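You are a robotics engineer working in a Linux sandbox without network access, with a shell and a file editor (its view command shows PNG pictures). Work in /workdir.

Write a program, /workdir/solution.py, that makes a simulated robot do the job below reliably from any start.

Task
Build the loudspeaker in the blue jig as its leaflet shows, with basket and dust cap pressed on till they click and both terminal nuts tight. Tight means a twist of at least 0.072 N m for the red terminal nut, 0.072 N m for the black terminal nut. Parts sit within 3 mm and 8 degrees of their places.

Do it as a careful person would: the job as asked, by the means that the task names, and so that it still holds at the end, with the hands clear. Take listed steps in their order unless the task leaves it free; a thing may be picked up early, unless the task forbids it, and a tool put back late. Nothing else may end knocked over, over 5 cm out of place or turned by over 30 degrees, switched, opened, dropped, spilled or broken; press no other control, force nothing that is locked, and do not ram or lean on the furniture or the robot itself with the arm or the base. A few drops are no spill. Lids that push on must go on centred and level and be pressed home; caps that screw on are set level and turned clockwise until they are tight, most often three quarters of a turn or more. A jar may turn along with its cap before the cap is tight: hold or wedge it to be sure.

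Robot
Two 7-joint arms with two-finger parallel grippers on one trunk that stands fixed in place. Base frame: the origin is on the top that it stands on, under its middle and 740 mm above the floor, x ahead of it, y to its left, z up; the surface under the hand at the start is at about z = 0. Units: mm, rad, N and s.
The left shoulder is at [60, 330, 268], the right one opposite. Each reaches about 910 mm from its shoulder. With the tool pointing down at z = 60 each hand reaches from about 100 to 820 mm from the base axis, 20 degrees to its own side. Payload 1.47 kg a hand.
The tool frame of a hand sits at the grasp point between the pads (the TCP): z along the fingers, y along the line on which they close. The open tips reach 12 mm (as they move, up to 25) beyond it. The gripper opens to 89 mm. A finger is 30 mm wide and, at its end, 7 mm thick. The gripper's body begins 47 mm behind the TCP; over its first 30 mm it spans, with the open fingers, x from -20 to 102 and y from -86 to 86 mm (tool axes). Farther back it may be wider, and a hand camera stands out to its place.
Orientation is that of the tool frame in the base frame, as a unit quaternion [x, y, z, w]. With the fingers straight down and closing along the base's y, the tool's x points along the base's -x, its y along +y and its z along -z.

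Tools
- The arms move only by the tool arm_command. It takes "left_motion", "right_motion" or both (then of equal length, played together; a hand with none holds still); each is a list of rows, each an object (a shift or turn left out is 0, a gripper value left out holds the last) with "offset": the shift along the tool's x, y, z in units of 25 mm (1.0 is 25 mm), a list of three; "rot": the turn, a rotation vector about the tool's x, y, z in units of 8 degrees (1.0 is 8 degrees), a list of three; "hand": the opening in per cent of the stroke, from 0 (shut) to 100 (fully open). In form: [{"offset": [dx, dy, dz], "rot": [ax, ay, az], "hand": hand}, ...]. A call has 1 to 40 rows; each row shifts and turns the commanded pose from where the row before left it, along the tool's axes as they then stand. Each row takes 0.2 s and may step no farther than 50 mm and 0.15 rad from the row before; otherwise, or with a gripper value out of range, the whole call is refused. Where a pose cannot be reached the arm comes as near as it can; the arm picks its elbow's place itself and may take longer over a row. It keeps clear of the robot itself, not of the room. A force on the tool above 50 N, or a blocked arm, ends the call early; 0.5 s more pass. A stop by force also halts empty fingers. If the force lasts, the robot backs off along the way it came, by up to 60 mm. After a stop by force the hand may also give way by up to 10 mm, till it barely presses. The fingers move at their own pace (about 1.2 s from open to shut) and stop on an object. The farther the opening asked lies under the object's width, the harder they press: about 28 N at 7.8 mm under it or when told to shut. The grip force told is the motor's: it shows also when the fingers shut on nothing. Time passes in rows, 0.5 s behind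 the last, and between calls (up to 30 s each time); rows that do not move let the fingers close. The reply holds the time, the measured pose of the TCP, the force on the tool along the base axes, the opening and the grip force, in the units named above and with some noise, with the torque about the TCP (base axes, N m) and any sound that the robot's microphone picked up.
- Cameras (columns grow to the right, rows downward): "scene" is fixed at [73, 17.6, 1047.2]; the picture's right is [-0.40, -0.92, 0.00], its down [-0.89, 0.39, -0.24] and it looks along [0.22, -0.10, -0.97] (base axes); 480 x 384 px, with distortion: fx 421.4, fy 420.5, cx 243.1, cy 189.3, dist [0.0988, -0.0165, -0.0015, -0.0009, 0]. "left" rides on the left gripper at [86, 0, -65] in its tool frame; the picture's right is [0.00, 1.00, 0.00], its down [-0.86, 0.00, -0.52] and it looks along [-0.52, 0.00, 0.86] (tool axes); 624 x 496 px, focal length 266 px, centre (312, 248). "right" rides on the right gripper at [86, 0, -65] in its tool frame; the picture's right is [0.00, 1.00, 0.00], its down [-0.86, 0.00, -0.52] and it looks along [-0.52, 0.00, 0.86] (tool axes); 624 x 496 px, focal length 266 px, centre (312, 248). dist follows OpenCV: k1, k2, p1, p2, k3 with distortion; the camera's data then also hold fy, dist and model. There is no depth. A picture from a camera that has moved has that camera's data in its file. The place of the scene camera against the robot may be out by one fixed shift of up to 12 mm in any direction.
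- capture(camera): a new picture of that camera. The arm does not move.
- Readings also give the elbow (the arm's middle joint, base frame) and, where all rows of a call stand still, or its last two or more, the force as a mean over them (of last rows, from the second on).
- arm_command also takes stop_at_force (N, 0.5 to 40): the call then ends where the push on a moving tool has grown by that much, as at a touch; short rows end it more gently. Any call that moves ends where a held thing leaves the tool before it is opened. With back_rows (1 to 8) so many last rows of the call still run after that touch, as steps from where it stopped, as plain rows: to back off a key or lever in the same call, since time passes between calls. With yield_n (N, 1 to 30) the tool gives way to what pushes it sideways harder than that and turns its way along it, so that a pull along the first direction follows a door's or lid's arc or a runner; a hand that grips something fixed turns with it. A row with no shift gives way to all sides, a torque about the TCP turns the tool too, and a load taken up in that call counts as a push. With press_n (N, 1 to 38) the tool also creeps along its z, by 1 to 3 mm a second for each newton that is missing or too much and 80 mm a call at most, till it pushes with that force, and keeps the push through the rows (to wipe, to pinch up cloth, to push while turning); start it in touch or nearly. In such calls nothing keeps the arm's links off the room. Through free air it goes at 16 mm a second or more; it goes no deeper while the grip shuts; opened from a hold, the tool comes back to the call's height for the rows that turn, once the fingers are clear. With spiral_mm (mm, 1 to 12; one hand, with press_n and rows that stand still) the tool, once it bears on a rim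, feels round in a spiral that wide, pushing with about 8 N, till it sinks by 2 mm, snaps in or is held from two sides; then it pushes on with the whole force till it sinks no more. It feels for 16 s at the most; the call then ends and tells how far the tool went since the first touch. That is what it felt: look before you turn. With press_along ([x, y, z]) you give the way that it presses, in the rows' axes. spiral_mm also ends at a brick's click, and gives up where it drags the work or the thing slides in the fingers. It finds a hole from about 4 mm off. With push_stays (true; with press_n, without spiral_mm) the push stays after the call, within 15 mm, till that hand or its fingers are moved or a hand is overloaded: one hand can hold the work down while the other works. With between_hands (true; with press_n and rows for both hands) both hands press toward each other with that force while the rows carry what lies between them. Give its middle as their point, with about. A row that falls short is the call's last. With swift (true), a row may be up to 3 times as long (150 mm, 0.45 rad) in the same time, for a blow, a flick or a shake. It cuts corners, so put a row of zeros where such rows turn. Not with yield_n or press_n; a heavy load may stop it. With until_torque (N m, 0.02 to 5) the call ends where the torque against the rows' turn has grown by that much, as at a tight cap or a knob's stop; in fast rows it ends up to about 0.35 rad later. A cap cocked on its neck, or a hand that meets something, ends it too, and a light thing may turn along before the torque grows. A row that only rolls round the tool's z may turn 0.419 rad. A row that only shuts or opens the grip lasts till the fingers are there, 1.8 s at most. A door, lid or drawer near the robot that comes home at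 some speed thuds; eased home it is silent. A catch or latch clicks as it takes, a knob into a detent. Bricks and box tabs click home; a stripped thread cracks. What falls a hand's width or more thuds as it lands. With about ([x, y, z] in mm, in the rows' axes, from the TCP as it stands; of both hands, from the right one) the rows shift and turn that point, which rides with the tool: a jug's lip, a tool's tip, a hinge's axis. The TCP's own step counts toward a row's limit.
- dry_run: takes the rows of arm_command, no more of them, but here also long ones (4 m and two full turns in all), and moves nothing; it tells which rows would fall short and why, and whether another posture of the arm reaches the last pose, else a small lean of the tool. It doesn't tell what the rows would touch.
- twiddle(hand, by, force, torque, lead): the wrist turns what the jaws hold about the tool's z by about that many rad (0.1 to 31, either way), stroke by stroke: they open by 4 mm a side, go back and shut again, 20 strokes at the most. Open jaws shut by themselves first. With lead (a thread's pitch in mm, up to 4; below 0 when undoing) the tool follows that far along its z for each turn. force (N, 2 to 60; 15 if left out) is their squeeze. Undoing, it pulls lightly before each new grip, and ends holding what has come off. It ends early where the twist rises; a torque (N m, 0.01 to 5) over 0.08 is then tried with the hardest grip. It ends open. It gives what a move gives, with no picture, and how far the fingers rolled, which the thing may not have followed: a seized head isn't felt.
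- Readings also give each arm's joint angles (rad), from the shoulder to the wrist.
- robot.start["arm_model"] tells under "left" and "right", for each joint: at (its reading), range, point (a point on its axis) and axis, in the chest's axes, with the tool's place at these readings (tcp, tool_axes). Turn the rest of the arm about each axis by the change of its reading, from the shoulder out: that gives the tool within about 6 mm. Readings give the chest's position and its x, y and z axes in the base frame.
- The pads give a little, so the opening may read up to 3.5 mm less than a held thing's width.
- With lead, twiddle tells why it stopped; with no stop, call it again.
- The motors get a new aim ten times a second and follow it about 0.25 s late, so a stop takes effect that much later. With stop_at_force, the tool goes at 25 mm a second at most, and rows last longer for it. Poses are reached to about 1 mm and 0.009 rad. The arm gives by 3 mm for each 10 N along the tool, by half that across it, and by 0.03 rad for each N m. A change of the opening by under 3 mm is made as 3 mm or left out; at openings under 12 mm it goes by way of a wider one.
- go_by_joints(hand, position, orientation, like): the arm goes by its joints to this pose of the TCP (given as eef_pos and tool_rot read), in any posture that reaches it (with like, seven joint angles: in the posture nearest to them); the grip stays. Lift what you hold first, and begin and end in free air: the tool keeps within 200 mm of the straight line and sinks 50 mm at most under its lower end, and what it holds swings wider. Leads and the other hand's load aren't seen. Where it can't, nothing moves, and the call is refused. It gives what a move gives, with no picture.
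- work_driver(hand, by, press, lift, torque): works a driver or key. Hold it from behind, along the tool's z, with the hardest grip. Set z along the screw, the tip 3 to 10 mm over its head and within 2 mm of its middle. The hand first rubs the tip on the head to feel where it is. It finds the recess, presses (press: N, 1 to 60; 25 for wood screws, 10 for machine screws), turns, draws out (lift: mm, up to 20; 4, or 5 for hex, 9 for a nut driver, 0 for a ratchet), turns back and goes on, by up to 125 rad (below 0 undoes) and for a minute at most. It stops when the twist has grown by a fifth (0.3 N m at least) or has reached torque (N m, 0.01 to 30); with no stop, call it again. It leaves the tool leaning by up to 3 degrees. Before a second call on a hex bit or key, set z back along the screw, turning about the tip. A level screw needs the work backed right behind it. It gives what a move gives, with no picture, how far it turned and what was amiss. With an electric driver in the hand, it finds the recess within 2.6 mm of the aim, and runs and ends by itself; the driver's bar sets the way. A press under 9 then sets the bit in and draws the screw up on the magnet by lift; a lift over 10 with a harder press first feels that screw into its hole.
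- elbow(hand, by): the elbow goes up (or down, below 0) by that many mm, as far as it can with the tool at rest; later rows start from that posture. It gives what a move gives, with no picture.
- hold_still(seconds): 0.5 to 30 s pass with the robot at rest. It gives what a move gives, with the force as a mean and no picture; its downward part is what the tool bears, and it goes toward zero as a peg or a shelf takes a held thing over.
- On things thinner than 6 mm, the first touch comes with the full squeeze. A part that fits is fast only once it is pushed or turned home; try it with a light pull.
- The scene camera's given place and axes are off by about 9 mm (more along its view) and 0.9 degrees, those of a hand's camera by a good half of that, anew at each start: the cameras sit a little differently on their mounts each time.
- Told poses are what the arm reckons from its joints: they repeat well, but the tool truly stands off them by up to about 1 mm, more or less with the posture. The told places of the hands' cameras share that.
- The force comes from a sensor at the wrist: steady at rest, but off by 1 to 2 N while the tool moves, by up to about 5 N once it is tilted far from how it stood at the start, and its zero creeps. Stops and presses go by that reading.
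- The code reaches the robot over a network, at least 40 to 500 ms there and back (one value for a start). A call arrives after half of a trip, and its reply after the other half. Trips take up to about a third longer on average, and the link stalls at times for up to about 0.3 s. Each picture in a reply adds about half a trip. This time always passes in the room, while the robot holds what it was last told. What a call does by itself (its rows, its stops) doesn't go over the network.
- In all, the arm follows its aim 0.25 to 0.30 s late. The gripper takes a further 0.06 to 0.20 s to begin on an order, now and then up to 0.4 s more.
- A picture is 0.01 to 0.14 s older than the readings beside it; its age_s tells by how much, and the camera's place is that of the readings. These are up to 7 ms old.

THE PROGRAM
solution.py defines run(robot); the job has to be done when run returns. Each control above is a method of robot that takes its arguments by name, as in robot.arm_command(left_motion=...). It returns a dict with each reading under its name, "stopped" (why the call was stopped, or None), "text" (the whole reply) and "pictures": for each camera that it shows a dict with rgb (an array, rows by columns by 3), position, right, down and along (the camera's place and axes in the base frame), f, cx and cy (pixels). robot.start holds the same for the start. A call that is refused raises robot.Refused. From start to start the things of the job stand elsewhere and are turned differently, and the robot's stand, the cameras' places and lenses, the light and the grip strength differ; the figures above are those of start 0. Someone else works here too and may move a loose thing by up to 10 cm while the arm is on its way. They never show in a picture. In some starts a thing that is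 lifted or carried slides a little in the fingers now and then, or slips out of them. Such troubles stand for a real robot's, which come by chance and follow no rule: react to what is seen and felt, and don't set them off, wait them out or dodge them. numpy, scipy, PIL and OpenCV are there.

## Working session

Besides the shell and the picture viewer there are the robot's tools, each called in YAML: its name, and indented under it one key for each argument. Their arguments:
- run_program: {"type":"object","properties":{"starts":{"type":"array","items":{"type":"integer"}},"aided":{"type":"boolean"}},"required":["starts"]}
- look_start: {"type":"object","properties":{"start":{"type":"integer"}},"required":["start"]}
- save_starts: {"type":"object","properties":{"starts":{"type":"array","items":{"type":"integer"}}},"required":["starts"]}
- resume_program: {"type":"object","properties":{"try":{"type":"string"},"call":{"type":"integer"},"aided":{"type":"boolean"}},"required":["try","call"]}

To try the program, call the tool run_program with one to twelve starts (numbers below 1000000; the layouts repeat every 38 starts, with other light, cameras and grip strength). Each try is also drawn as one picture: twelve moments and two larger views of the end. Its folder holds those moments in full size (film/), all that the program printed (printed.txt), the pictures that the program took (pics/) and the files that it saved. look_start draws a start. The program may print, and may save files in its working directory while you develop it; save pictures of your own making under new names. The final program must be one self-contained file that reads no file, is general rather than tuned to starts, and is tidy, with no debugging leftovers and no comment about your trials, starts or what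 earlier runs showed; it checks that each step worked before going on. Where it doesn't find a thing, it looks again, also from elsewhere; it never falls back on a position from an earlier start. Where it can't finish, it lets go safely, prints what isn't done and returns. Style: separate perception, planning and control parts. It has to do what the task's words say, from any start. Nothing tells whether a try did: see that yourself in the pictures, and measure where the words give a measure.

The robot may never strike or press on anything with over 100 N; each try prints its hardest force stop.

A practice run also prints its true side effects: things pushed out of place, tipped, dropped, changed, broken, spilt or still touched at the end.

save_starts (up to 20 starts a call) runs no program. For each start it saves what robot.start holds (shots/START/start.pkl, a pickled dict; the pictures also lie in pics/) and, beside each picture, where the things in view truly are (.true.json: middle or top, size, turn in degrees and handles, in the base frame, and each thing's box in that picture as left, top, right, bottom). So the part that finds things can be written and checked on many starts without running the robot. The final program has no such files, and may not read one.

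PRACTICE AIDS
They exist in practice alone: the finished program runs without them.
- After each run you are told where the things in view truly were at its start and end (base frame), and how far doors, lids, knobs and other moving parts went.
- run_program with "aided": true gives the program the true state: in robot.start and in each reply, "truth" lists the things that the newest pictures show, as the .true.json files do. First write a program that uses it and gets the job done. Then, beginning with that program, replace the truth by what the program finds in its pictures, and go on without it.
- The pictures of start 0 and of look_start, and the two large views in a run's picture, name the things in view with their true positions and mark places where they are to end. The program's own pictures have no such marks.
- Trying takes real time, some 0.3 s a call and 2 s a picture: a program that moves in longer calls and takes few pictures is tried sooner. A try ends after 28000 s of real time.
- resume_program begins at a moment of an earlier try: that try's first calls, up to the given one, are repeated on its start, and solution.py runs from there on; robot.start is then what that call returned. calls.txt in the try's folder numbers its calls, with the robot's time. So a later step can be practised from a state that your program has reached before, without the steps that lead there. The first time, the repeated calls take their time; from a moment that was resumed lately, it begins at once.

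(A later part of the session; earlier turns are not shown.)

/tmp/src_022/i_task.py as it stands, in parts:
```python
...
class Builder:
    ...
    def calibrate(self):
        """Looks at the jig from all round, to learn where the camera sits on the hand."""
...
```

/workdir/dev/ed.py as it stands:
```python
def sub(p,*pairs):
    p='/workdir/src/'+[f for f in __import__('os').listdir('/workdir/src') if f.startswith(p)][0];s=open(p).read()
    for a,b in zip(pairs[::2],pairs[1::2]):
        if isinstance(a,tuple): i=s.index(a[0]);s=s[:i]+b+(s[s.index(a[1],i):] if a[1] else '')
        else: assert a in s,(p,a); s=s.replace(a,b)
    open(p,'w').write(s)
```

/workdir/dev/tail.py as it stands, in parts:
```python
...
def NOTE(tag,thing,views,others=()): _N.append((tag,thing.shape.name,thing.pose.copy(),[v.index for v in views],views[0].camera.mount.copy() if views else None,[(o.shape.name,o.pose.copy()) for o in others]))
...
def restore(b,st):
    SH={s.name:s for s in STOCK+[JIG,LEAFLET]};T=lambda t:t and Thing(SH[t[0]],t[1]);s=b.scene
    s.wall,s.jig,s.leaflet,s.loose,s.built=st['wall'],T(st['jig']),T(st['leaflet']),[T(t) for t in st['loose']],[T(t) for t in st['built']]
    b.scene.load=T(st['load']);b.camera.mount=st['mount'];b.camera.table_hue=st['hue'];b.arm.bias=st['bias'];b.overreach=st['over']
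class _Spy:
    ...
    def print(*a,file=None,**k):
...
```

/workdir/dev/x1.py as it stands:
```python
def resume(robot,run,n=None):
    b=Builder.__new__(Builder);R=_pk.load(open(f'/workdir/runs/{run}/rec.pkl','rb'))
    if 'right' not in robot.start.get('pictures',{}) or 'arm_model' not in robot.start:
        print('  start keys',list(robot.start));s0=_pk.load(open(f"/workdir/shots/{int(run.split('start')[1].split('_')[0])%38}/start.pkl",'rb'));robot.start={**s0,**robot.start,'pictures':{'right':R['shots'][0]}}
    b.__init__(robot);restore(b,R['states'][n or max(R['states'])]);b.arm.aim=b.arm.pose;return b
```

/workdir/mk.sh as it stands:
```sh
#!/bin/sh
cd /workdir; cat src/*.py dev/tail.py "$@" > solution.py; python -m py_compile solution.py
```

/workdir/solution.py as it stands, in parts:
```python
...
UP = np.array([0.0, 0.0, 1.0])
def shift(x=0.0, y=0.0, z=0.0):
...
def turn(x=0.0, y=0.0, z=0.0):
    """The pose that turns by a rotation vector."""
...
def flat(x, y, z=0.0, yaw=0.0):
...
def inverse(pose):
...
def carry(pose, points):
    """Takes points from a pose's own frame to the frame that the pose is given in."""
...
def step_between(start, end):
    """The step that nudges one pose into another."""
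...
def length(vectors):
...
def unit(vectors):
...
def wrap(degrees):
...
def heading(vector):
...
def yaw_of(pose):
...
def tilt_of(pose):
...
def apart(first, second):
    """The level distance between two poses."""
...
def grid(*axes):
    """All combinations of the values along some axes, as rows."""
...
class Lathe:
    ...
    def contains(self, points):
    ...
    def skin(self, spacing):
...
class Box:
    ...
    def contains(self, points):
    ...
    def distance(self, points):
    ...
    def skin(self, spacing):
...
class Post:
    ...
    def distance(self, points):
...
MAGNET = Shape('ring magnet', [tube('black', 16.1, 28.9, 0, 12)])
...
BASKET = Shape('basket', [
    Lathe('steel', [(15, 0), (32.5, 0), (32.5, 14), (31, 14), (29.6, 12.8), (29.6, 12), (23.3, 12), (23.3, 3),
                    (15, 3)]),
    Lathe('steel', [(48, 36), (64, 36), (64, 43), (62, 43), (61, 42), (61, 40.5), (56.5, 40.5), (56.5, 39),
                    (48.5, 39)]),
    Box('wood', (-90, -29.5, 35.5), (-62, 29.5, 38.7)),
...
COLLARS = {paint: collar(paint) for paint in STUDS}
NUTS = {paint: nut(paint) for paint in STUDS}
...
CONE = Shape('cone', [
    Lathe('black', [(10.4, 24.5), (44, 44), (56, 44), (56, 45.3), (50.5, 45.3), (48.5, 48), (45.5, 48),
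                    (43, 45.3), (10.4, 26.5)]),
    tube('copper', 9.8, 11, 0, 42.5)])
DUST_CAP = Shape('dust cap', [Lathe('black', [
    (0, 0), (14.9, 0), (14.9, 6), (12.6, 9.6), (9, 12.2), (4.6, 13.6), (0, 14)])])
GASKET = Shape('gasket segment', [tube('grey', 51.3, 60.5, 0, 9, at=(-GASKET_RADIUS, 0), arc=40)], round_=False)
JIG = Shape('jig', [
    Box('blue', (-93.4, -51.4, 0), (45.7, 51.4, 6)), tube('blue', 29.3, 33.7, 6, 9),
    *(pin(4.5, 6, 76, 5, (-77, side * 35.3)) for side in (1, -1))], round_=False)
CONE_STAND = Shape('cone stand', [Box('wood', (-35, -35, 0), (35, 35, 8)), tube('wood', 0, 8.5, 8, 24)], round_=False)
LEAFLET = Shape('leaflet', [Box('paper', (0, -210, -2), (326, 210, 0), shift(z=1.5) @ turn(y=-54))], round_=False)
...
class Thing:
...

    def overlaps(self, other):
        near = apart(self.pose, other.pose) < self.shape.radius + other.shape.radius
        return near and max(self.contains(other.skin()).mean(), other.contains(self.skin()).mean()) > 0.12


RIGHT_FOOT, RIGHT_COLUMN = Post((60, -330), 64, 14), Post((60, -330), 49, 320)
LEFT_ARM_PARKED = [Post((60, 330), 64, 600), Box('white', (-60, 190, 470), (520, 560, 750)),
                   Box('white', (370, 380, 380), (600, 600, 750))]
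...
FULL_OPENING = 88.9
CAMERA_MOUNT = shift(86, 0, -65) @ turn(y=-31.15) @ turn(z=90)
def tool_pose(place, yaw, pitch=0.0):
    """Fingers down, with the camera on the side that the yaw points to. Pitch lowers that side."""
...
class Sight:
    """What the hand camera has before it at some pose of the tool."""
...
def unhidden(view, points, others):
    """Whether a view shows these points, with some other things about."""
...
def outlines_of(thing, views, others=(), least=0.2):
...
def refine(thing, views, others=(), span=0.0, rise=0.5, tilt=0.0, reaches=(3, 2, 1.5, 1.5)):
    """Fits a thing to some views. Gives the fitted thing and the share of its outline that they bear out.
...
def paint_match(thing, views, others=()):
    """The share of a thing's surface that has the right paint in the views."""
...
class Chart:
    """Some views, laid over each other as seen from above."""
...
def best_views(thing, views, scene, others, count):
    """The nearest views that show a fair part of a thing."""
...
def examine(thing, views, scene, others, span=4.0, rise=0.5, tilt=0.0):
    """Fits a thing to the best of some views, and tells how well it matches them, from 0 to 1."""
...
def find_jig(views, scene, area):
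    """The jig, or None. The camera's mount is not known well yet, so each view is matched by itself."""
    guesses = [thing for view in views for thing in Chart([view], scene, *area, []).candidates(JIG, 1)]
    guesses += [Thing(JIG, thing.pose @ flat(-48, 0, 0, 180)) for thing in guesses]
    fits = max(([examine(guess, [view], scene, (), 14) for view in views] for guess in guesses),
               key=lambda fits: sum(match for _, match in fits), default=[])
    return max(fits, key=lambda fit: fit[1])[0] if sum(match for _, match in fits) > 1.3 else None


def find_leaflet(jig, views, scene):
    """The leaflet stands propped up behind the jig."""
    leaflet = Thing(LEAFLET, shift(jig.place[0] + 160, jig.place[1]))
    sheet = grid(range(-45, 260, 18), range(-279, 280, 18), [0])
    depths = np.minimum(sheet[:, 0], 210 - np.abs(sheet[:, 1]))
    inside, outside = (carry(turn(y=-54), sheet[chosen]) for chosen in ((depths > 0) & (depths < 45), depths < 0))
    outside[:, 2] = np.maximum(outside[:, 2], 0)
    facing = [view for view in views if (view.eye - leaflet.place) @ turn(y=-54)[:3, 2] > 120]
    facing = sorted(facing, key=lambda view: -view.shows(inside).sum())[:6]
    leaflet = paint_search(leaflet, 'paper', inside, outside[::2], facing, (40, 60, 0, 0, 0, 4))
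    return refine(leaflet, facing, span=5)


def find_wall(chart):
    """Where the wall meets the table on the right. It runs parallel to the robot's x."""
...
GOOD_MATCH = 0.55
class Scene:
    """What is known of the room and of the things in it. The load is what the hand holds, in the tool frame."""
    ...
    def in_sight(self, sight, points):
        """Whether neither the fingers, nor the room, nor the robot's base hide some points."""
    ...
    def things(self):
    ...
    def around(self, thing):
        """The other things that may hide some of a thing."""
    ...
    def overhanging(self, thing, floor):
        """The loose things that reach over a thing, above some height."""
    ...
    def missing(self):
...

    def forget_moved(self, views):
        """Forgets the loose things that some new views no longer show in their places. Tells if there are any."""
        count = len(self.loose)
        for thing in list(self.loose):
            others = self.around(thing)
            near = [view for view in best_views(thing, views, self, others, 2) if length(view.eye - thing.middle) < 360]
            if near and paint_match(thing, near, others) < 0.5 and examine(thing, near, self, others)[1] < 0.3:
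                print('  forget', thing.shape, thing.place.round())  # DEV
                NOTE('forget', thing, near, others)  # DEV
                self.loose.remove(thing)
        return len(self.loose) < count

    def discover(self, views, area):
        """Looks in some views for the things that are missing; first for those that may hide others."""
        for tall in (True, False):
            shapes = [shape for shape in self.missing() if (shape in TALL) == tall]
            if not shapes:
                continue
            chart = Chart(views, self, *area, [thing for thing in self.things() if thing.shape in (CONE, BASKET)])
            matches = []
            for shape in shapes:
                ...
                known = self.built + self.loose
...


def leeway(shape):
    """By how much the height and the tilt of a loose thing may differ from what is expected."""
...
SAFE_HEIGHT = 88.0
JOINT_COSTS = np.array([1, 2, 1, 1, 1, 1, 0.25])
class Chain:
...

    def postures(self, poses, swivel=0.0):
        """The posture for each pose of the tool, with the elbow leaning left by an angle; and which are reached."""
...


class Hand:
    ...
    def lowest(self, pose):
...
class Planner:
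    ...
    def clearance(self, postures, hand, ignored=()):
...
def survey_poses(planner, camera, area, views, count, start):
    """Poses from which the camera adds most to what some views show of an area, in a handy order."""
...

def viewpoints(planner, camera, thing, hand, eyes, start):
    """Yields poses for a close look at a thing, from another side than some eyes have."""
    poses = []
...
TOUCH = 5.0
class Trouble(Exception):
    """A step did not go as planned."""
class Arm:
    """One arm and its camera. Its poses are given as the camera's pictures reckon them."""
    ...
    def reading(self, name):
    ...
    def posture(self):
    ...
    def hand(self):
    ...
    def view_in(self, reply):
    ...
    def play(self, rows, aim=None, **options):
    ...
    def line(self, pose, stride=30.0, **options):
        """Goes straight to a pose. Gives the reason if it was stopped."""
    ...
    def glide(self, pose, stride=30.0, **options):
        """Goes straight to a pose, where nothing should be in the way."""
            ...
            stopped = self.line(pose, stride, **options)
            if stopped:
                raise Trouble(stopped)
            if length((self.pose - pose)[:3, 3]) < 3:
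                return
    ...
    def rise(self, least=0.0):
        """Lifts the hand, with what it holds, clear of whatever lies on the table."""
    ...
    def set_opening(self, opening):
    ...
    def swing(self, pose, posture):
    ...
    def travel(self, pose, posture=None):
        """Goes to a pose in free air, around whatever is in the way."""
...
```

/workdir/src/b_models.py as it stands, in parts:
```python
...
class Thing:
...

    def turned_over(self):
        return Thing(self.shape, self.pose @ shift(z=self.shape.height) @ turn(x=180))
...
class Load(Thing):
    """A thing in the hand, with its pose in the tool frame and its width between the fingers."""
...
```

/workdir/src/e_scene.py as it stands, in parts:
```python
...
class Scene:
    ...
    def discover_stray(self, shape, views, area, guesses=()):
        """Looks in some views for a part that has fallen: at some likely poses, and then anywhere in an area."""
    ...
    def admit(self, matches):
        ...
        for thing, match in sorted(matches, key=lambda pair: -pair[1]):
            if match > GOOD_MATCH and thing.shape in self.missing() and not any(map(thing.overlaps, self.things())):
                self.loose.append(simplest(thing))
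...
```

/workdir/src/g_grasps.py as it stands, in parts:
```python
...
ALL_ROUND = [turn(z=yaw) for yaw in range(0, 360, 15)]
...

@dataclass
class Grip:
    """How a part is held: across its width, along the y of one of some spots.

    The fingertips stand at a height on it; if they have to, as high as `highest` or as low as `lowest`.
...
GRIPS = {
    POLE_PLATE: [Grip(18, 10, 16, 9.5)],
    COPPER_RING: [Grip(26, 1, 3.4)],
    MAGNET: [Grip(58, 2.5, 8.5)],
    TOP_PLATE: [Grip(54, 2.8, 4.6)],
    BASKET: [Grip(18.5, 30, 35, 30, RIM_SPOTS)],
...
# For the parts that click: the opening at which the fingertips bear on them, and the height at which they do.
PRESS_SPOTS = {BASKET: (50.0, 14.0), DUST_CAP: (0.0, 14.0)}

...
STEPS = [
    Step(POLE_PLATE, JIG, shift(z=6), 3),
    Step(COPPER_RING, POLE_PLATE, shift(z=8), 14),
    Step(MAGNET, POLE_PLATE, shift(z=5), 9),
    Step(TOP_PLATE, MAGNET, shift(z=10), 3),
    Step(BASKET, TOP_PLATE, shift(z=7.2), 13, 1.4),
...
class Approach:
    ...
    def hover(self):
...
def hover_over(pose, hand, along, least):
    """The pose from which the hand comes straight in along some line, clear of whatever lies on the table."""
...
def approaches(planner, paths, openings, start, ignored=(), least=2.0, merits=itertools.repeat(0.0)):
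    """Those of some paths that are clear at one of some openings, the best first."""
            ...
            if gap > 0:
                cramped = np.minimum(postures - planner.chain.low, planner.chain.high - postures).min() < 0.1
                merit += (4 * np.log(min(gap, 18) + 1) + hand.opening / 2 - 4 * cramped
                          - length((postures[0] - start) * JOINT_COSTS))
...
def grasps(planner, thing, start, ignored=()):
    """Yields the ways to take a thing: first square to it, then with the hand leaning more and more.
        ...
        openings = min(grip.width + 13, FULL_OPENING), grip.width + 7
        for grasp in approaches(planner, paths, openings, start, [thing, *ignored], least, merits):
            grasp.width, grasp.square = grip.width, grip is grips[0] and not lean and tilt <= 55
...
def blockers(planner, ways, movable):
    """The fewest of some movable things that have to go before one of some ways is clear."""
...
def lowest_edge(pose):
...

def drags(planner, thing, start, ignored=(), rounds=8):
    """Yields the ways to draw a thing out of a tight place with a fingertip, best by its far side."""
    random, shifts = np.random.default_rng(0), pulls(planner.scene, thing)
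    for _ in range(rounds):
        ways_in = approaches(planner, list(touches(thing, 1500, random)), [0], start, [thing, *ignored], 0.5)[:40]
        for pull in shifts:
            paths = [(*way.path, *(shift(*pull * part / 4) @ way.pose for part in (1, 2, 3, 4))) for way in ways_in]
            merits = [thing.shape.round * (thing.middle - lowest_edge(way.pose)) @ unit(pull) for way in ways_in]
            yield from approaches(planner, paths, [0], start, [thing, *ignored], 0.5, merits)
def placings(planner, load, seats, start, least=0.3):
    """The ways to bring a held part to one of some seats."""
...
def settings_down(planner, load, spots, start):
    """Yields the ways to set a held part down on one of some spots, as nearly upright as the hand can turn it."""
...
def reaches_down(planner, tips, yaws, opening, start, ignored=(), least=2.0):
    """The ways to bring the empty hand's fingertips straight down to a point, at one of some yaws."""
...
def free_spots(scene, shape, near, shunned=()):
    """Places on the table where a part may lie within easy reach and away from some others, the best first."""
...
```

```bash
cd /workdir && rm src/i_task.py && cat > src/i_looking.py <<'E'
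# ======================================================================================
# Control: looking
# ======================================================================================


class Observer:
    """Takes the right hand's camera about, to keep the scene up to date.

    `views` are the pictures since anything was last moved, and `lost` is a thing that is no longer where it was.
    """

    def __init__(self, robot):
        self.robot, self.scene = robot, Scene()
        self.arm = Arm(robot, 'right', self.scene)
        self.planner, self.camera = self.arm.planner, self.arm.camera
        self.views, self.lost = [], None

    def look(self):
        self.views.append(self.arm.look())
        return self.views[-1]

    def look_from(self, poses, count=None):
        """Takes a picture from each pose that the arm gets to, or from the first few."""
        views = []
        for pose in poses:
            try:
                self.arm.travel(pose)
            except Trouble:
                continue
            views.append(self.look())
            if len(views) == count:
                break
        return views

    def survey(self, area, count):
        self.arm.set_opening(FULL_OPENING)
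        return self.look_from(survey_poses(self.planner, self.camera, area, self.views, count, self.arm.posture))

    def look_at(self, thing, eyes=()):
        poses = viewpoints(self.planner, self.camera, thing, self.arm.hand, eyes, self.arm.posture)
        return self.look_from(itertools.islice(poses, 6), 1)

    def park_left_arm(self):
        left, parked = Arm(self.robot, 'left', self.scene), tool_pose((470, 480, 400), 20)
        left.swing(parked, left.planner.chain.postures(parked[None])[0][0])

    def explore(self):
        """Finds the wall, the jig, the leaflet and the parts."""
        scene = self.scene
        self.views.append(self.arm.view_in(self.robot.start))
        scene.wall = find_wall(Chart(self.views, scene, (0, -1100), (400, -400), [])) + 15
        self.find_jig()
        scene.leaflet = find_leaflet(scene.jig, self.views)
        self.survey(scene.area(), 9)
        scene.wall -= 60
        scene.wall = find_wall(Chart(self.views, scene, (0, scene.wall), (400, -400), [])) + 2
        scene.leaflet = find_leaflet(scene.jig, self.views)
        scene.discover(self.views, scene.area())
        upright = [thing for thing in scene.things() if thing.shape not in (CONE, CONE_STAND, GASKET)]
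        calibrate(self.camera, upright, self.views, (3, 2, 1.5))

    def find_jig(self):
        """Finds the jig, and looks at it from all round to learn where the camera sits on the hand."""
        scene = self.scene
        area = np.array([[100, scene.wall + 150], [560, scene.wall + 600]])
        for _ in range(5):
            self.survey(area, 2)
            scene.jig = jig = find_jig(self.views, scene, area)
            if jig:
                outward = heading(jig.place[:2] - RIGHT_COLUMN.at)
                sides = (-130, 115), (-60, 140), (10, 115), (80, 140), (150, 115)
                views = self.look_from(tool_pose(carry(jig.pose, (-24, 0, height)), outward + yaw)
                                       for yaw, height in sides)
                scene.jig = calibrate_on_jig(self.camera, jig, views, self.views)
            if scene.jig:
                return
        raise Trouble('the jig was not found')

    def lose(self, thing):
        """Notes that a thing has gone from its place."""
        if thing in self.scene.loose:
            self.scene.loose.remove(thing)
        self.views, self.lost = [], thing

    def take_stock(self, area, stray=None):
        """Brings the scene up to date in an area. A stray shape is sought in any pose."""
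        self.scene.forget_moved(self.views)
        self.scene.discover(self.views, area)
        if stray in self.scene.missing() and self.views:
            middle = np.r_[area.mean(0), 0]
            views = sorted(self.views, key=lambda view: length(view.eye - middle))[:int(np.ptp(area[:, 0]) / 38)]
            self.scene.discover_stray(stray, views, area, open_seats(self.scene, stray))

    def find_lost(self):
        """Looks round the place where a thing was lost."""
        scene, thing, self.lost = self.scene, self.lost, None
        area = scene.area(thing.middle, 150)
        self.survey(area, 2)
        self.take_stock(area)
        if thing.shape in scene.missing():
            self.survey(area, 2)
            for _ in range(3):
                self.look_at(Thing(MAGNET, shift(*thing.middle[:2], 40)), [view.eye for view in self.views[4:]])
            self.take_stock(area, thing.shape)

    def locate(self, thing, views):
        """Measures a loose thing in some close views, and checks that all round it is as it was."""
        scene, others = self.scene, self.scene.around(thing)
        fitted, match = examine(thing, views, scene, others, 4, *leeway(thing))
        if match < 0.9 and thing.shape in (DUST_CAP, *NUTS.values()):
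            flipped, flipped_match = examine(fitted.turned_over(), views, scene, others, 4, *leeway(thing))
            print('  flipped?', round(match, 2), round(flipped_match, 2))  # DEV
            fitted, match = (flipped, flipped_match) if flipped_match > match + 0.06 else (fitted, match)
        print('  locate', thing.shape, step_between(thing.pose, fitted.pose).round(1), fitted.place.round(1), round(match, 2))  # DEV
        NOTE('locate', fitted, views, others)  # DEV
        if match > GOOD_MATCH:
            thing.pose = fitted.pose
        elif best_views(thing, views, scene, others, 1):
            self.lose(thing)
            raise Trouble(f'the {thing.shape} is not where it was')
        for other in scene.forget_moved(views[-1:], thing):
            self.lose(other)
            raise Trouble(f'the {other.shape} is not where it was')


E
cat > src/j_handling.py <<'E'
# ======================================================================================
# Control: handling loose parts
# ======================================================================================


class Handler(Observer):
    """Picks parts up and sets them down.

    `overreach` is how much farther the fingertips reach than modelled, and `failed` are the grasps that went wrong.
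    """

    def __init__(self, robot):
        super().__init__(robot)
        self.overreach, self.failed = 0.0, []

    def feel_table(self):
        """Touches the table, to learn how far the fingertips reach as the camera reckons it."""
        arm, spots = self.arm, free_spots(self.scene, MAGNET, self.scene.jig.place)
        way = first((way for spot in spots for way in reaches_down(self.planner, spot, range(0, 360, 30), 20, arm.posture)),
                    'touch the table')
        arm.set_opening(20)
        arm.travel(way.hover, way.posture)
        arm.glide(shift(z=7) @ way.pose, stop_at_force=TOUCH)
        if not arm.line(shift(z=-7) @ way.pose, 1.0, stop_at_force=4):
            raise Trouble('the table was not felt')
        self.overreach = arm.pose[2, 3] - way.pose[2, 3]
        arm.glide(way.hover)

    def search(self, shape):
        """Gives a loose part, after looking again from elsewhere while one like it is missing."""
        scene = self.scene
        for look_again in (self.look_all_over, self.look_under_cone, self.look_round_jig, self.look_all_over):
            if shape in scene.missing():
                look_again(shape)
        known = [thing for thing in scene.loose if thing.shape is shape]
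        if not known:
            raise Trouble(f'the {shape} was not found')
        return max(known, key=lambda thing: thing.place[2] > 20)

    def look_all_over(self, shape):
        area = self.scene.area(self.scene.jig.place, 1000)
        self.survey(area, 8)
        self.take_stock(area, shape)

    def look_under_cone(self, shape):
        for cone in [thing for thing in self.scene.loose if thing.shape is CONE]:
            area = self.scene.area(cone.middle, 120)
            self.clear_away([cone], [Thing(CONE, cone.pose)])
            self.survey(area, 3)
            self.take_stock(area, shape)

    def look_round_jig(self, shape):
        jig = self.scene.jig
        self.look_from(low_viewpoints(self.planner, self.camera, jig, self.arm.hand))
        self.take_stock(self.scene.area(jig.place, 160), shape)

    def clear_away(self, things, waiting):
        """Moves some things away from others, which wait for their turn."""
        for thing in things:
            print(f'Moving the {thing.shape} out of the way.')
            self.take(thing, waiting=waiting)
            self.set_aside([other.middle for other in waiting])

    def untried(self, ways):
        """Yields the ways that are unlike those that have failed."""
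        return (way for way in ways if all(length(step_between(way.pose, pose)) > 22 for pose in self.failed))

    def free(self, thing, waiting):
        """Makes a thing fit to be taken, by moving its neighbours or by drawing it into the open. Gives the thing."""
        planner, scene, start = self.planner, self.scene, self.arm.posture
        for _ in range(5):
            movable = [other for other in scene.loose if other.shape in GRIPS and other not in (thing, *waiting)]
            in_the_way = [other for other in scene.overhanging(thing, thing.skin()[:, 2].max()) if other in movable]
            if not in_the_way and any(self.untried(grasps(planner, thing, start))):
                return thing
            in_the_way = in_the_way or blockers(planner, self.untried(grasps(planner, thing, start, movable)), movable)
            way = None if in_the_way else next(self.untried(drags(planner, thing, start)), None)
            if way:
                thing = self.drag(thing, way)
                continue
            in_the_way = in_the_way or blockers(planner, drags(planner, thing, start, movable), movable)
            if not in_the_way:
                break
            self.clear_away(in_the_way, [*waiting, thing])
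        self.failed = []
        raise Trouble(f'there is no way to take the {thing.shape}')

    def approach(self, thing, way):
        """Goes to the start of a way to a thing and measures the thing. Gives the pose that the way now leads to."""
        arm, hold = self.arm, inverse(way.pose) @ thing.pose
        arm.set_opening(way.opening)
        views = self.look_at(thing, [carry(way.hover, self.camera.mount[:3, 3])])
        self.failed.append(way.pose)
        arm.travel(way.hover, way.posture)
        self.failed.pop()
        self.locate(thing, views + [self.look()])
        return thing.pose @ inverse(hold) @ shift(z=-self.overreach)

    def drag(self, thing, way):
        """Draws a thing over the table under a fingertip. Gives it as it is found afterwards."""
        arm, pull = self.arm, shift(*(way.path[-1] - way.hover)[:3, 3])
        print(f'Drawing the {thing.shape} into the open.')
        pose = self.approach(thing, way)
        pose = shift(*lowest_edge(pose) - lowest_edge(way.pose)) @ way.pose
        self.failed.append(way.pose)
        self.lose(thing)
        arm.glide(shift(z=3) @ pose, stop_at_force=TOUCH)
        press = {'press_n': float(max(4 + arm.reading('contact_force')[2], 1)), 'press_along': (-pose[2, :3]).tolist()}
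        print('  drag', pull[:2, 3].round(), step_between(pose, arm.pose).round(1), arm.reading('contact_force'))  # DEV
        arm.play([{}] * 4, **press)
        print('  drag', step_between(pose, arm.pose).round(1), arm.reading('contact_force'))  # DEV
        arm.line(pull @ arm.aim, 6, **press)
        print('  drag', step_between(pose, arm.pose).round(1), arm.reading('contact_force'), arm.reply['stopped'])  # DEV
        arm.glide(shift(*(way.hover - way.pose)[:3, 3]) @ arm.aim, 15)
        self.find_lost()
        self.search(thing.shape)
        alike = [other for other in self.scene.loose if other.shape is thing.shape]
        return min(alike, key=lambda other: apart(other.pose, pull @ thing.pose))

    def choose_grasp(self, thing, suits):
        """The best grasp of a thing, if possible one that suits; and whether it does."""
        options = self.untried(grasps(self.planner, thing, self.arm.posture))
        best = first(options, f'take the {thing.shape}')
        for grasp in itertools.takewhile(lambda grasp: suits and grasp.square, itertools.chain([best], options)):
            if suits(Load(thing.shape, inverse(grasp.pose) @ thing.pose, grasp.width)):
                return grasp, True
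        return best, False

    def take(self, thing, suits=None, waiting=()):
        """Picks up a loose thing, if it can in a way that suits. Tells whether it does."""
        arm, scene = self.arm, self.scene
        for _ in range(3):
            thing = self.free(thing, waiting)
            grasp, suited = self.choose_grasp(thing, suits)
            pose = self.approach(thing, grasp)
            if length(step_between(grasp.pose, pose)[3:]) < 4:
                break
        else:
            raise Trouble(f'it is not clear how the {thing.shape} lies')
        self.failed.append(pose)
        self.lose(thing)
        arm.glide(pose, stop_at_force=TOUCH)
        views = best_views(thing, [arm.look()], scene, scene.things(), 1)
        print('  down', thing.shape, 'lean', grasp.lean, grasp.width, suited, step_between(pose, arm.pose).round(1), round(refine(thing, views, scene.things(), 2, 0.1)[1], 2))  # DEV
        NOTE('down', thing, views, scene.things())  # DEV
        if views and refine(thing, views, scene.things(), 2, 0.1)[1] < 0.3 > paint_match(thing, views, scene.things()):
            raise Trouble(f'the {thing.shape} is not between the fingers')
        arm.set_opening(0)
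        scene.load = Load(thing.shape, inverse(arm.pose) @ thing.pose, grasp.width)
        scene.load.pose[1, 3] = carry(inverse(pose), thing.place)[1]
        self.feel_load()
        self.failed.pop()
        arm.glide(hover_over(shift(*(grasp.hover - grasp.pose)[:3, 3]) @ pose, arm.hand, UP, 0), 15)
        self.feel_load()
        return suited

    def holds(self):
        return self.scene.load and abs(self.arm.opening + 1 - self.scene.load.width) < 4.5

    def feel_load(self):
        if not self.holds():
            raise Trouble(f'the fingers do not hold the {self.scene.load.shape}')

    def check_load(self):
        """Measures how the held part sits in the fingers."""
        load, view = self.scene.load, self.arm.look()
        self.feel_load()
        held = Thing(load.shape, view.tool @ load.pose)
        level, support = refine(held, [view], (), 0, 0.1, 0, (2, 1.5, 1.5))
        fits = [refine(held, [view], (), span, 3, 4, reaches)
                for span, reaches in ((6, (8, 5, 3, 2, 1.5, 1.5)), (12, (4, 3, 2, 1.5)))]
        free, free_support = max(fits, key=lambda fit: fit[1])
        print('  load', self.arm.opening, step_between(load.pose, inverse(view.tool) @ level.pose).round(1), round(support, 2), step_between(load.pose, inverse(view.tool) @ free.pose).round(1), round(free_support, 2))  # DEV
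        NOTE('load', held, [view])  # DEV
        if free_support > GOOD_MATCH and (free_support > support + 0.3 or apart(level.pose, held.pose) > 1.2):
            print(f'The {load.shape} has slid in the fingers.')
            load.pose = inverse(view.tool) @ free.pose

    def release(self, way):
        """Lets go of the load and lifts the hand."""
        self.arm.set_opening(way.opening)
        self.views, self.lost, self.scene.load = [], None, None
        self.arm.rise(way.hover[2, 3] - self.arm.aim[2, 3])

    def bring(self, find_ways):
        """Takes the load to the start of a way in, allowing for any slide in the fingers. Gives that way."""
        load = self.scene.load
        for _ in range(4):
            hold, way = load.pose, first(find_ways(), f'put the {load.shape} down')
            self.arm.travel(way.hover, way.posture)
            self.check_load()
            if load.pose is hold:
                return way
        raise Trouble(f'the {load.shape} keeps sliding')

    def set_aside(self, shunned=()):
        """Sets the held part down where it is easy to take, away from some places."""
        arm, scene, load = self.arm, self.scene, self.scene.load
        spots = list(itertools.islice(free_spots(scene, load.shape, arm.pose[:3, 3], shunned), 10))
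        way = self.bring(lambda: settings_down(self.planner, load, spots, arm.posture))
        thing = Thing(load.shape, way.pose @ load.pose)
        if not arm.line(shift(z=5) @ way.pose, stop_at_force=TOUCH):
            arm.line(shift(z=-1.5) @ way.pose, 1.0, stop_at_force=3)
        print('  aside', way.pose[:3, 3].round(), round(tilt_of(thing.pose)), step_between(way.pose, arm.pose).round(1))  # DEV
        self.feel_load()
        self.release(way)
        scene.loose.insert(0, thing)
        if tilt_of(thing.pose) > 1:
            self.lose(thing)
            self.find_lost()


def first(ways, purpose):
    for way in ways:
        return way
    raise Trouble(f'there is no way to {purpose}')


E
cat > src/k_task.py <<'E'
# ======================================================================================
# Control: the job
# ======================================================================================

ATTEMPTS = 8
HARDEST_PRESS = 42.0
TIGHT = 0.13
NUT_PITCH = 0.8


class Builder(Handler):
    """Builds the loudspeaker with the right hand."""

    def inspect(self, step, proud):
        """Checks that the last part sits on its seat, or so far above it. Measures it and the basket anew."""
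        scene, thing = self.scene, self.scene.built[-1]
        views = [self.look()]
        for _ in range(3):
            views += self.look_at(thing, [view.eye for view in views])
            for basket in [part for part in scene.built[:-1] if part.shape is BASKET]:
                fitted, support = refine(basket, views, scene.around(basket), 3, 1, 1)
                basket.pose = fitted.pose if support > GOOD_MATCH else basket.pose
                print('  basket', step_between(scene.jig.pose, fitted.pose).round(1), round(support, 2))  # DEV
            thing.pose = seat = shift(z=proud) @ seat_of(scene, step)
            fitted, support = refine(thing, views, scene.around(thing), 3, 2, 2, (5, 3, 2, 1.5, 1.5))
            print('  built', thing.shape, step_between(seat, fitted.pose).round(1), round(support, 2), sits(fitted, seat))  # DEV
            NOTE('built', fitted, views, scene.around(thing))  # DEV
            if support > 0.45 and sits(fitted, seat):
                thing.pose = fitted.pose
                return True
        return False

    def fit(self, step):
        """Brings a part to its seat, unless it has fallen into it."""
        arm, scene, seat = self.arm, self.scene, shift(z=step.proud) @ seat_of(self.scene, step)
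        goal = Thing(step.shape, seat)
        in_the_way = [thing for thing in scene.overhanging(goal, seat[2, 3] - 4) if thing.shape is not step.shape]
        self.clear_away(in_the_way, [goal])
        thing, arm.heard = self.search(step.shape), ''
        if sits(thing, seat):
            scene.loose.remove(thing)
        else:
            self.place(thing, step, seat)
        scene.built.append(goal)
        if not self.inspect(step, 0 if step.shape in COLLARS.values() or clicked(arm.heard) else step.proud):
            self.lose(scene.built.pop())
            raise Trouble(f'the {step.shape} does not sit right')

    def place(self, thing, step, seat):
        seats = [seat @ spin for spin in ALL_ROUND] if step.shape.round else [seat]

        def ways_for(load, least=0.3):
            return placings(self.planner, load, seats, self.arm.posture, least)

        for _ in range(5):
            if self.take(thing, ways_for):
                way = self.bring(lambda: ways_for(self.scene.load, -0.5))
                self.arm.heard = ''
                self.insert(step, way.pose)
                self.release(way)
                return
            self.set_aside()
            thing = self.search(step.shape)
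        raise Trouble(f'no grip suits the {step.shape}')

    def insert(self, step, pose):
        """Lowers the hand to a pose. If the part catches on an edge, feels round for the way in."""
        arm = self.arm
        arm.glide(shift(z=step.mouth + 5) @ pose, stop_at_force=TOUCH)
        arm.line(shift(z=-1.5) @ pose, 1.5, stop_at_force=TOUCH)
        print('  seat', step_between(pose, arm.pose).round(1), arm.reading('contact_force'))  # DEV
        self.feel_load()
        if arm.pose[2, 3] - pose[2, 3] > 1.4:
            arm.play([{}] * 2, press_n=6, spiral_mm=4)
            print('  spiral', step_between(pose, arm.pose).round(1), arm.reading('contact_force'), arm.reply['stopped'])  # DEV
        if arm.pose[2, 3] - pose[2, 3] > 2.5:
            raise Trouble(f'the {step.shape} does not go in')

    def press_home(self, thing):
        """Presses on a part with the fingertips, straight down and ever harder, until it clicks."""
        arm, (opening, height) = self.arm, PRESS_SPOTS[thing.shape]
        yaws = heading(thing.place - self.planner.chain.shoulder) + np.array([0, 25, -25, 180])
        way = first(reaches_down(self.planner, thing.place + (height + 4) * UP, yaws, opening, arm.posture, [thing]),
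                    f'press on the {thing.shape}')
        pose = shift(z=self.overreach) @ way.pose
        arm.set_opening(opening)
        arm.travel(way.hover, way.posture)
        arm.glide(pose, stop_at_force=TOUCH)
        zero = arm.reading('contact_force')
        arm.line(shift(z=-5) @ arm.aim, 2)
        for _ in range(25):
            force = arm.reading('contact_force') - zero
            print('  press', step_between(pose, arm.pose).round(1)[:3], force.round(1), arm.opening, arm.heard)  # DEV
            if clicked(arm.heard) or force[2] > HARDEST_PRESS:
                break
            sideways = 0.7 * (pose - arm.pose)[:3, 3] + 0.1 * force
            arm.line(shift(*sideways[:2], -1.5) @ arm.aim, 0.5)
        arm.line(pose, 3)
        arm.rise(30)
        if not clicked(arm.heard):
            raise Trouble(f'the {thing.shape} did not click')

    def screw_down(self, step):
        """Runs a nut down its stud stroke by stroke, and tightens it."""
        arm, nut, grip = self.arm, self.scene.built[-1], GRIPS[step.shape][0]
        seat = seat_of(self.scene, step)[:3, 3]
        tips = np.r_[(seat + nut.place)[:2] / 2, seat[2] + grip.height]
        ways = reaches_down(self.planner, tips, range(0, 360, 15), grip.width + 7, arm.posture, [nut], 1.0)
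        way = first(sorted(ways, key=lambda way: way.posture[6]), f'turn the {nut.shape}')
        sweep = min(270.0, np.degrees(self.planner.chain.high[6] - way.posture[6]) - 5)
        stroke = [{'rot': [0, 0, sweep / 30 / 8], 'offset': [0, 0, 1.0 / 30 / 25]}] * 30
        arm.set_opening(way.opening)
        arm.travel(way.hover, way.posture)
        snug = False
        for count in range(20):
            arm.glide(shift(z=max(nut.place[2] - seat[2], 0) + self.overreach) @ way.pose, stop_at_force=TOUCH)
            arm.set_opening(0)
            if abs(arm.opening - grip.width) > 3:
                raise Trouble(f'the fingers missed the {nut.shape}')
            tight = snug and self.tighten()
            snug = not snug and arm.play(stroke, until_torque=0.06, **({'press_n': 3} if count % 10 == 0 else {}))
            print('  stroke', round(sweep), step_between(way.pose, arm.pose).round(1), arm.reading('contact_force'), arm.reading('torque')[2], bool(snug), arm.heard)  # DEV
            nut.pose = shift(z=-NUT_PITCH * sweep / 360) @ nut.pose
            arm.set_opening(grip.width + 4.5)
            arm.rise(14)
            if tight:
                return
            arm.set_opening(way.opening)
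            arm.swing(way.hover, way.posture)
        raise Trouble(f'the {nut.shape} does not get tight')

    def tighten(self):
        """Turns the held nut on in small steps, until the wrist at rest feels that it is tight. Tells if it is."""
        arm = self.arm
        twists = [arm.reading('torque')[2]]
        while len(twists) < 24 and min(twists[-2:]) < TIGHT:
            arm.line(arm.aim @ turn(z=3))
            twists.append(arm.reading('torque')[2])
        print('  twists', np.array(twists))  # DEV
        return min(twists[-2:]) >= TIGHT

    def do(self, step):
        """Carries out a step. Tells whether the part is then seen in its place."""
        print('  ---', step.shape, self.arm.reply['t'], self.robot.n)  # DEV
        self.persist(self.fit, step)
        if step.shape in PRESS_SPOTS:
            self.persist(self.press_home, self.scene.built[-1])
        elif step.shape in NUTS.values():
            self.persist(self.screw_down, step)
        else:
            return True
        return self.inspect(step, 0)

    def persist(self, action, *arguments):
        """Tries an action several times, and puts things in order between the tries."""
        for attempt in range(ATTEMPTS):
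            try:
                if attempt:
                    self.empty_hand()
                if self.lost:
                    self.find_lost()
                return action(*arguments)
            except Trouble as trouble:
                print(f'Trouble: {trouble}.')
                if 'was not found' in str(trouble) and attempt > 2: break  # DEV
        raise Trouble('too many tries failed')

    def empty_hand(self):
        """Sets down what the hand still holds, or notes that it has dropped it, and lifts the hand."""
        arm, scene = self.arm, self.scene
        if self.holds():
            arm.rise(25)
            self.set_aside()
            return
        if scene.load:
            self.lose(Thing(scene.load.shape, arm.pose @ scene.load.pose))
        elif arm.reading('finger_force') > 5:
            arm.set_opening(arm.opening + 5)
        scene.load = None
        arm.rise(25)

    def withdraw(self):
        self.empty_hand()
        self.arm.travel(tool_pose(self.scene.jig.place * [0, 1, 0] + [340, 0, 260], 0))


def clicked(sounds):
    return bool(re.search('snap|click', sounds))


def run(robot):
    builder, not_done = Builder(robot), list(STEPS)
    try:
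        builder.park_left_arm()
        builder.explore()
        builder.persist(builder.feel_table)
        print('  prepared', builder.scene.missing(), round(builder.overreach, 1), builder.arm.bias.round(1), step_between(CAMERA_MOUNT, builder.camera.mount).round(1))  # DEV
        for step in STEPS:
            if builder.do(step):
                not_done.remove(step)
    except Trouble as trouble:
        print(f'Giving up: {trouble}.')
    try:
        if builder.scene.jig:
            builder.persist(builder.withdraw)
    except Trouble:
        print('The hand could not be taken clear.')
    print('Not done: ' + ', '.join(step.shape.name for step in not_done) if not_done else 'The loudspeaker is built.')
E
cat > /tmp/e.py <<'E'
exec(open('/workdir/dev/ed.py').read())
sub('g_','''

@dataclass
class Approach''','''

def seat_of(scene, step):
    base = next(thing for thing in scene.things() if thing.shape is step.base)
    yaw = heading(base.place - carry(scene.jig.pose, (-77, 0, 0))) if base.shape.round else yaw_of(base.pose)
    return flat(*base.place, yaw) @ step.seat


def open_seats(scene, shape):
    """The poses in which a part would rest if it fell into its place now."""
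    steps = itertools.takewhile(lambda step: step.shape is shape, STEPS[len(scene.built):])
    return [shift(z=0 if shape in COLLARS.values() else step.proud) @ seat_of(scene, step) for step in steps]


def sits(thing, seat):
    """Whether a thing is on a seat, and no higher than that."""
    twist = 0 if thing.shape.round else abs(wrap(yaw_of(thing.pose) - yaw_of(seat)))
    return (apart(shift(*thing.middle), seat) < 2.5 and twist < 4 and tilt_of(thing.pose) < 7
            and thing.place[2] - seat[2, 3] < 1.5 and thing.skin()[:, 2].max() - thing.shape.height - seat[2, 3] < 2.4)


@dataclass
class Approach''',
"""            paths = [(*way.path, *(shift(*pull * part / 4) @ way.pose for part in (1, 2, 3, 4))) for way in ways_in]
""","""            paths = [(way.hover, *(shift(*pull * part / 4) @ way.pose for part in range(5)), shift(*pull) @ way.hover)
                     for way in ways_in]
""",
"def drags(planner, thing, start, ignored=(), rounds=8):","def drags(planner, thing, start, ignored=()):","range(rounds)","range(6)",
"""        for grasp in approaches(planner, paths, openings""","""        for grasp in approaches(planner, paths, openings""")
sub('d_','''def find_leaflet(jig, views, scene):''','''def calibrate_on_jig(camera, jig, close_views, views):
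    """Calibrates the camera on the jig, taken either way round. Gives the jig, or None if neither way fits."""
    fits = [(0.7, None, CAMERA_MOUNT)]
    for pose in (jig.pose, jig.pose @ JIG_REVERSED) if len(outlines_of(jig, close_views, least=0.5)) > 2 else ():
        camera.mount, guess = CAMERA_MOUNT, Thing(JIG, pose)
        calibrate(camera, [guess], close_views, (24, 20, 16, 12, 8, 5, 3, 2))
        calibrate(camera, [guess], views, (6, 4, 3, 2, 1.5))
        fits.append((refine(guess, close_views)[1], guess, camera.mount))
    print('  jig', [round(fit[0], 2) for fit in fits])  # DEV
    _, jig, camera.mount = max(fits, key=lambda fit: fit[0])
    return jig


def find_leaflet(jig, views):''','return refine(leaflet, facing, span=5)','return refine(leaflet, facing, span=5)[0]',
'thing.pose @ flat(-48, 0, 0, 180)','thing.pose @ JIG_REVERSED','(0.7, None','(0.6, None')
sub('b_',"CONE_STAND = Shape","JIG_REVERSED = flat(-48, 0, 0, 180)\nCONE_STAND = Shape")
sub('e_',('    def forget_moved','    def discover('),'''    def forget_moved(self, views, kept=None):
        """Forgets the loose things that some new views no longer show in their places, and gives them."""
        moved = []
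        for thing in [thing for thing in self.loose if thing is not kept]:
            others = self.around(thing)
            near = [view for view in best_views(thing, views, self, others, 2) if length(view.eye - thing.middle) < 360]
            if near and paint_match(thing, near, others) < 0.5 and examine(thing, near, self, others)[1] < 0.3:
                print('  forget', thing.shape, thing.place.round())  # DEV
                NOTE('forget', thing, near, others)  # DEV
                self.loose.remove(thing)
                moved.append(thing)
        return moved

''',"not any(map(thing.overlaps, self.things()))","not any(map(thing.overlaps, self.built + self.loose))")
sub('b_',('    def overlaps','    def turned_over'),'''    def overlaps(self, other):
        """Whether it takes up the same room as another thing, and does not just rest on it."""
        raised = Thing(self.shape, shift(z=1.5) @ self.pose)
        near = apart(self.pose, other.pose) < self.shape.radius + other.shape.radius
        return near and max(raised.contains(other.skin()).mean(), other.contains(raised.skin()).mean()) > 0.12

''')
sub('f_',('def viewpoints',None),'''def aimed_at(camera, point, yaw, pitch, distance):
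    """The pose of the tool at which the camera has a point before it, at some distance."""
    pose = tool_pose((0, 0, 0), yaw, pitch)
    return shift(*point - carry(pose @ camera.mount, distance * unit(np.array([0, -0.1, 1])))) @ pose


def low_viewpoints(planner, camera, thing, hand):
    """Poses all round a thing from which the camera sees under what stands on it."""
    poses = np.array([aimed_at(camera, thing.place, yaw, 25, 280) for yaw in range(0, 360, 45)])
    postures, found = planner.postures(poses[:, None])
    return [pose for pose, posture in zip(poses[found], postures[found]) if planner.clearance(posture, hand) > 15]


def viewpoints(planner, camera, thing, hand, eyes, start):
    """Yields poses for a close look at a thing, from another side than some eyes have."""
    sides = grid(range(0, 360, 30), (0, -20, 20), (175, 215, 290))
    poses = np.array([aimed_at(camera, thing.middle, *side) for side in sides])
    postures, found = planner.postures(poses[:, None])
    lines = (poses @ camera.mount)[:, :3, 3] - thing.middle
    costs = length(lines) / 60 + length((postures[:, 0] - start) * JOINT_COSTS) + 4 * length(poses[:, :2, 2])
    costs += 3 * planner.chain.cramped(postures[:, 0])
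    for eye in eyes:
        costs += 12 * np.maximum(0.7 - length(unit(lines) - unit(eye - thing.middle)), 0)
    points, others = thing.skin()[::len(thing.shape.skin) // 16], planner.scene.around(thing)
    for index in [index for index in np.argsort(costs) if found[index]]:
        sight = Sight(poses[index], camera, hand.opening)
        if (hand.lowest(poses[index]) > SAFE_HEIGHT - 10 and planner.scene.in_sight(sight, points).mean() > 0.7
                and (thing not in planner.scene.loose or unhidden(sight, points, others).mean() > 0.6)
                and planner.clearance(postures[index], hand) > 12):
            yield poses[index]


''','''    def postures(self, poses, swivel=0.0):''','''    def cramped(self, postures):
        """For each posture, whether a joint is near the end of its range."""
        return np.minimum(postures - self.low, self.high - postures).min(1) < 0.13

    def postures(self, poses, swivel=0.0):''')
sub('g_','''                cramped = np.minimum(postures - planner.chain.low, planner.chain.high - postures).min() < 0.1
''','','- 4 * cramped','- 4 * planner.chain.cramped(postures).any()')
sub('h_','''            if stopped:
                raise Trouble(stopped)
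            if length''','''            if stopped and (self.planner.scene.load or 'left the tool' not in stopped):
                raise Trouble(stopped.split(';')[0])
            if length''')
s=open('/workdir/dev/tail.py').read()
s=s.replace("b.scene.load=T(st['load']);","b.scene.load=st['load'] and Load(SH[st['load'][0]],st['load'][1],GRIPS[SH[st['load'][0]]][0].width);")
open('/workdir/dev/tail.py','w').write(s)
E
python /tmp/e.py && sed -i 's/BASKET: (50.0, 14.0)/BASKET: (43.0, 12.0)/' src/g_grasps.py && ./mk.sh && python -m pyflakes solution.py 2>&1 | head; grep -n -e 'built basket' -B1 runs/022_start[03]/log.txt | cut -c1-80 | head -12
```

```text
python3.13: No module named pyflakes
runs/022_start0/log.txt-367-285 capture 68
runs/022_start0/log.txt:368:#   built basket [-0.5 -0.2 -0.3 -0.  -0.  -0.5] 0.7
--
runs/022_start0/log.txt-408-310 capture 70
runs/022_start0/log.txt:409:#   built basket [-1.  -1.1  0.  -0.3 -0.3 -0.3] 1.5
--
runs/022_start3/log.txt-282-227 capture 54
runs/022_start3/log.txt:283:#   built basket [-0.3  0.2  0.3  0.  -0.   0.5] 0.5
--
runs/022_start3/log.txt-318-251 capture 56
runs/022_start3/log.txt:319:#   built basket [-2.1  0.1  0.2 -0.1 -0.1  0.7] 2.2
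```

```bash
cd /workdir && cat > dev/x2.py <<'E'
def experiment(robot):
    b=resume(robot,'022_start0',285);b.arm.heard=''
    b.press_home(b.scene.built[-1]);b.inspect(STEPS[4],0)
    t=min(b.scene.loose,key=lambda t:length(t.place[:2]-(362,-466)))
    b.take(t);b.set_aside()
    t=[t for t in b.scene.loose if t.shape is COLLARS['black']][0]
    b.drag(t,next(drags(b.planner,t,b.arm.posture)))
    t=[t for t in b.scene.loose if t.shape is NUTS['red']][0]
    b.drag(t,next(drags(b.planner,t,b.arm.posture)))
E
./mk.sh dev/x1.py dev/x2.py
```

```text
(no output)
```

resume_program:
  try: "022_start0"
  call: 285

```text
start 0: the program crashed; ended at 486 s after 31 calls; force stops 0; side effects: none; picture: runs/023_start0/film.png
truly, at the start (base frame, mm): pole plate middle [240.0, 29.0, 11.0], turned 51.0 degrees; copper ring middle [498.0, -86.0, 3.0], turned 72.0 degrees; ring magnet middle [448.0, 63.0, 6.0], turned -177.0 degrees; top plate middle [176.0, -175.0, 6.0], turned 107.0 degrees; black terminal collar middle [285.0, -262.0, 4.0], turned 87.0 degrees; yellow spider middle [190.0, -253.0, 4.0], turned 1.0 degrees; speaker cone middle [349.0, -366.0, 24.0], turned 25.0 degrees; gasket segment middle [363.0, -472.0, 5.0], turned 7.0 degrees; gasket segment middle [237.0, -354.0, 5.0], turned 70.0 degrees; gasket segment middle [227.0, -429.0, 5.0], turned -1.0 degrees; gasket segment middle [348.0, -262.0, 5.0], turned -176.0 degrees; speaker basket middle [402.0, 196.0, 29.0], turned -84.0 degrees; red terminal nut middle [330.0, -52.0, 6.0], turned 47.0 degrees; black terminal nut middle [271.0, -211.0, 6.0], turned -49.0 degrees; dust cap middle [260.0, -47.0, 7.0], turned -137.0 degrees; cone stand middle [490.0, -380.0, 12.0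], turned -90.0 degrees
truly, at the end (base frame, mm): pole plate middle [385.0, -134.0, 17.0], turned 67.0 degrees; copper ring middle [385.0, -134.0, 17.0], turned 43.0 degrees; ring magnet middle [385.0, -134.0, 17.0], turned 170.0 degrees; top plate middle [384.0, -143.0, 31.0], turned 33.0 degrees; red terminal collar middle [373.0, -376.0, 4.0], turned -39.0 degrees; black terminal collar middle [285.0, -262.0, 4.0], turned 87.0 degrees; yellow spider middle [190.0, -253.0, 4.0], turned 1.0 degrees; speaker cone middle [349.0, -366.0, 24.0], turned 25.0 degrees; gasket segment middle [237.0, -354.0, 5.0], turned 70.0 degrees; gasket segment middle [227.0, -429.0, 5.0], turned -1.0 degrees; gasket segment middle [348.0, -262.0, 5.0], turned -176.0 degrees; speaker basket middle [416.0, 146.0, 29.0], turned -64.0 degrees; red terminal nut middle [330.0, -52.0, 6.0], turned 47.0 degrees; black terminal nut middle [271.0, -211.0, 6.0], turned -49.0 degrees; dust cap middle [260.0, -47.0, 7.0], turned -137.0 degrees; loudspeaker leaflet middle [647.0, -114.0, 133.0], turned -90.0 degrees
cpu 1
Traceback (most recent call last):
  File "solution.py", line 2219, in run
    try: (globals().get('experiment') or _run)(spy)
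         ~~~~~~~~~~~~~~~~~~~~~~~~~~~~~~~~~~~~~^^^^^
  File "solution.py", line 2229, in experiment
    b.press_home(b.scene.built[-1]);b.inspect(STEPS[4],0)
    ~~~~~~~~~~~~^^^^^^^^^^^^^^^^^^^
  File "solution.py", line 2068, in press_home
    raise Trouble(f'the {thing.shape} did not click')
<run_path>.Trouble: the basket did not click
```

```bash
cd /workdir && ./pr 023
```

```text
press [0 0.1 -5.6] [0 0 -0.2] 42.7 
press [-0.1 -0.2 -6.8] [-0.1 0 -0.1] 42.7 
press [-0.5 -0.1 -9.1] [-0.1 0.1 -0.2] 42.7 
press [-0.1 -0.1 -10.2] [0 0 -0.1] 42.7 
press [0 -0.1 -12] [0.1 -0.1 0.1] 42.7 
press [0.1 -0.1 -13.2] [0.3 0 0.3] 42.7 
press [0 -0.1 -15] [0.2 -0.1 0.1] 42.7 
press [0.5 0 -15.9] [-0.2 -0.2 2.4] 43.0 
press [0.5 0.2 -16] [0.4 -1.3 4.5] 43.0 
press [0.6 -0.1 -16.4] [-0.3 -1.7 8.2] 43.8 
press [0.9 -0.8 -16.8] [-0.8 -3.3 11.3] 44.1 
press [0.9 -0.3 -16.9] [-0.1 -3.9 13.4] 44.4 
press [0.7 0.4 -16.1] [0.9 -1 10.9] 41.6 
press [0.6 0.7 -16.4] [-1.4 -2.8 19.7] 41.6 
press [0.9 -1.8 -16.8] [-3.2 -1.4 10.9] 40.9 
press [1.1 -2.9 -17.5] [-0.5 -0.4 1.5] 43.0 
press [1.5 -0.9 -17.4] [-0.4 -2.4 5] 43.8 
press [1.3 -0.4 -17.3] [0.6 -2.5 6.4] 43.8 
press [1.2 -0.2 -17.3] [-0.1 -2.2 10.2] 44.1 
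press [1 -0.2 -17.4] [1.1 -2.3 11.4] 44.1 
press [0.9 -0.3 -17.6] [1.8 -3 13.3] 44.1 
press [1 -0.7 -18.2] [0.6 -5.2 18.1] 44.8 
press [1 -1.1 -18.6] [0.3 -7 21] 45.5 
press [0 0.1 -19] [-2.3 -3.5 25.1] 46.9 
press [1 -1.8 -18.4] [-2.9 -1.8 10.3] 44.1 
```

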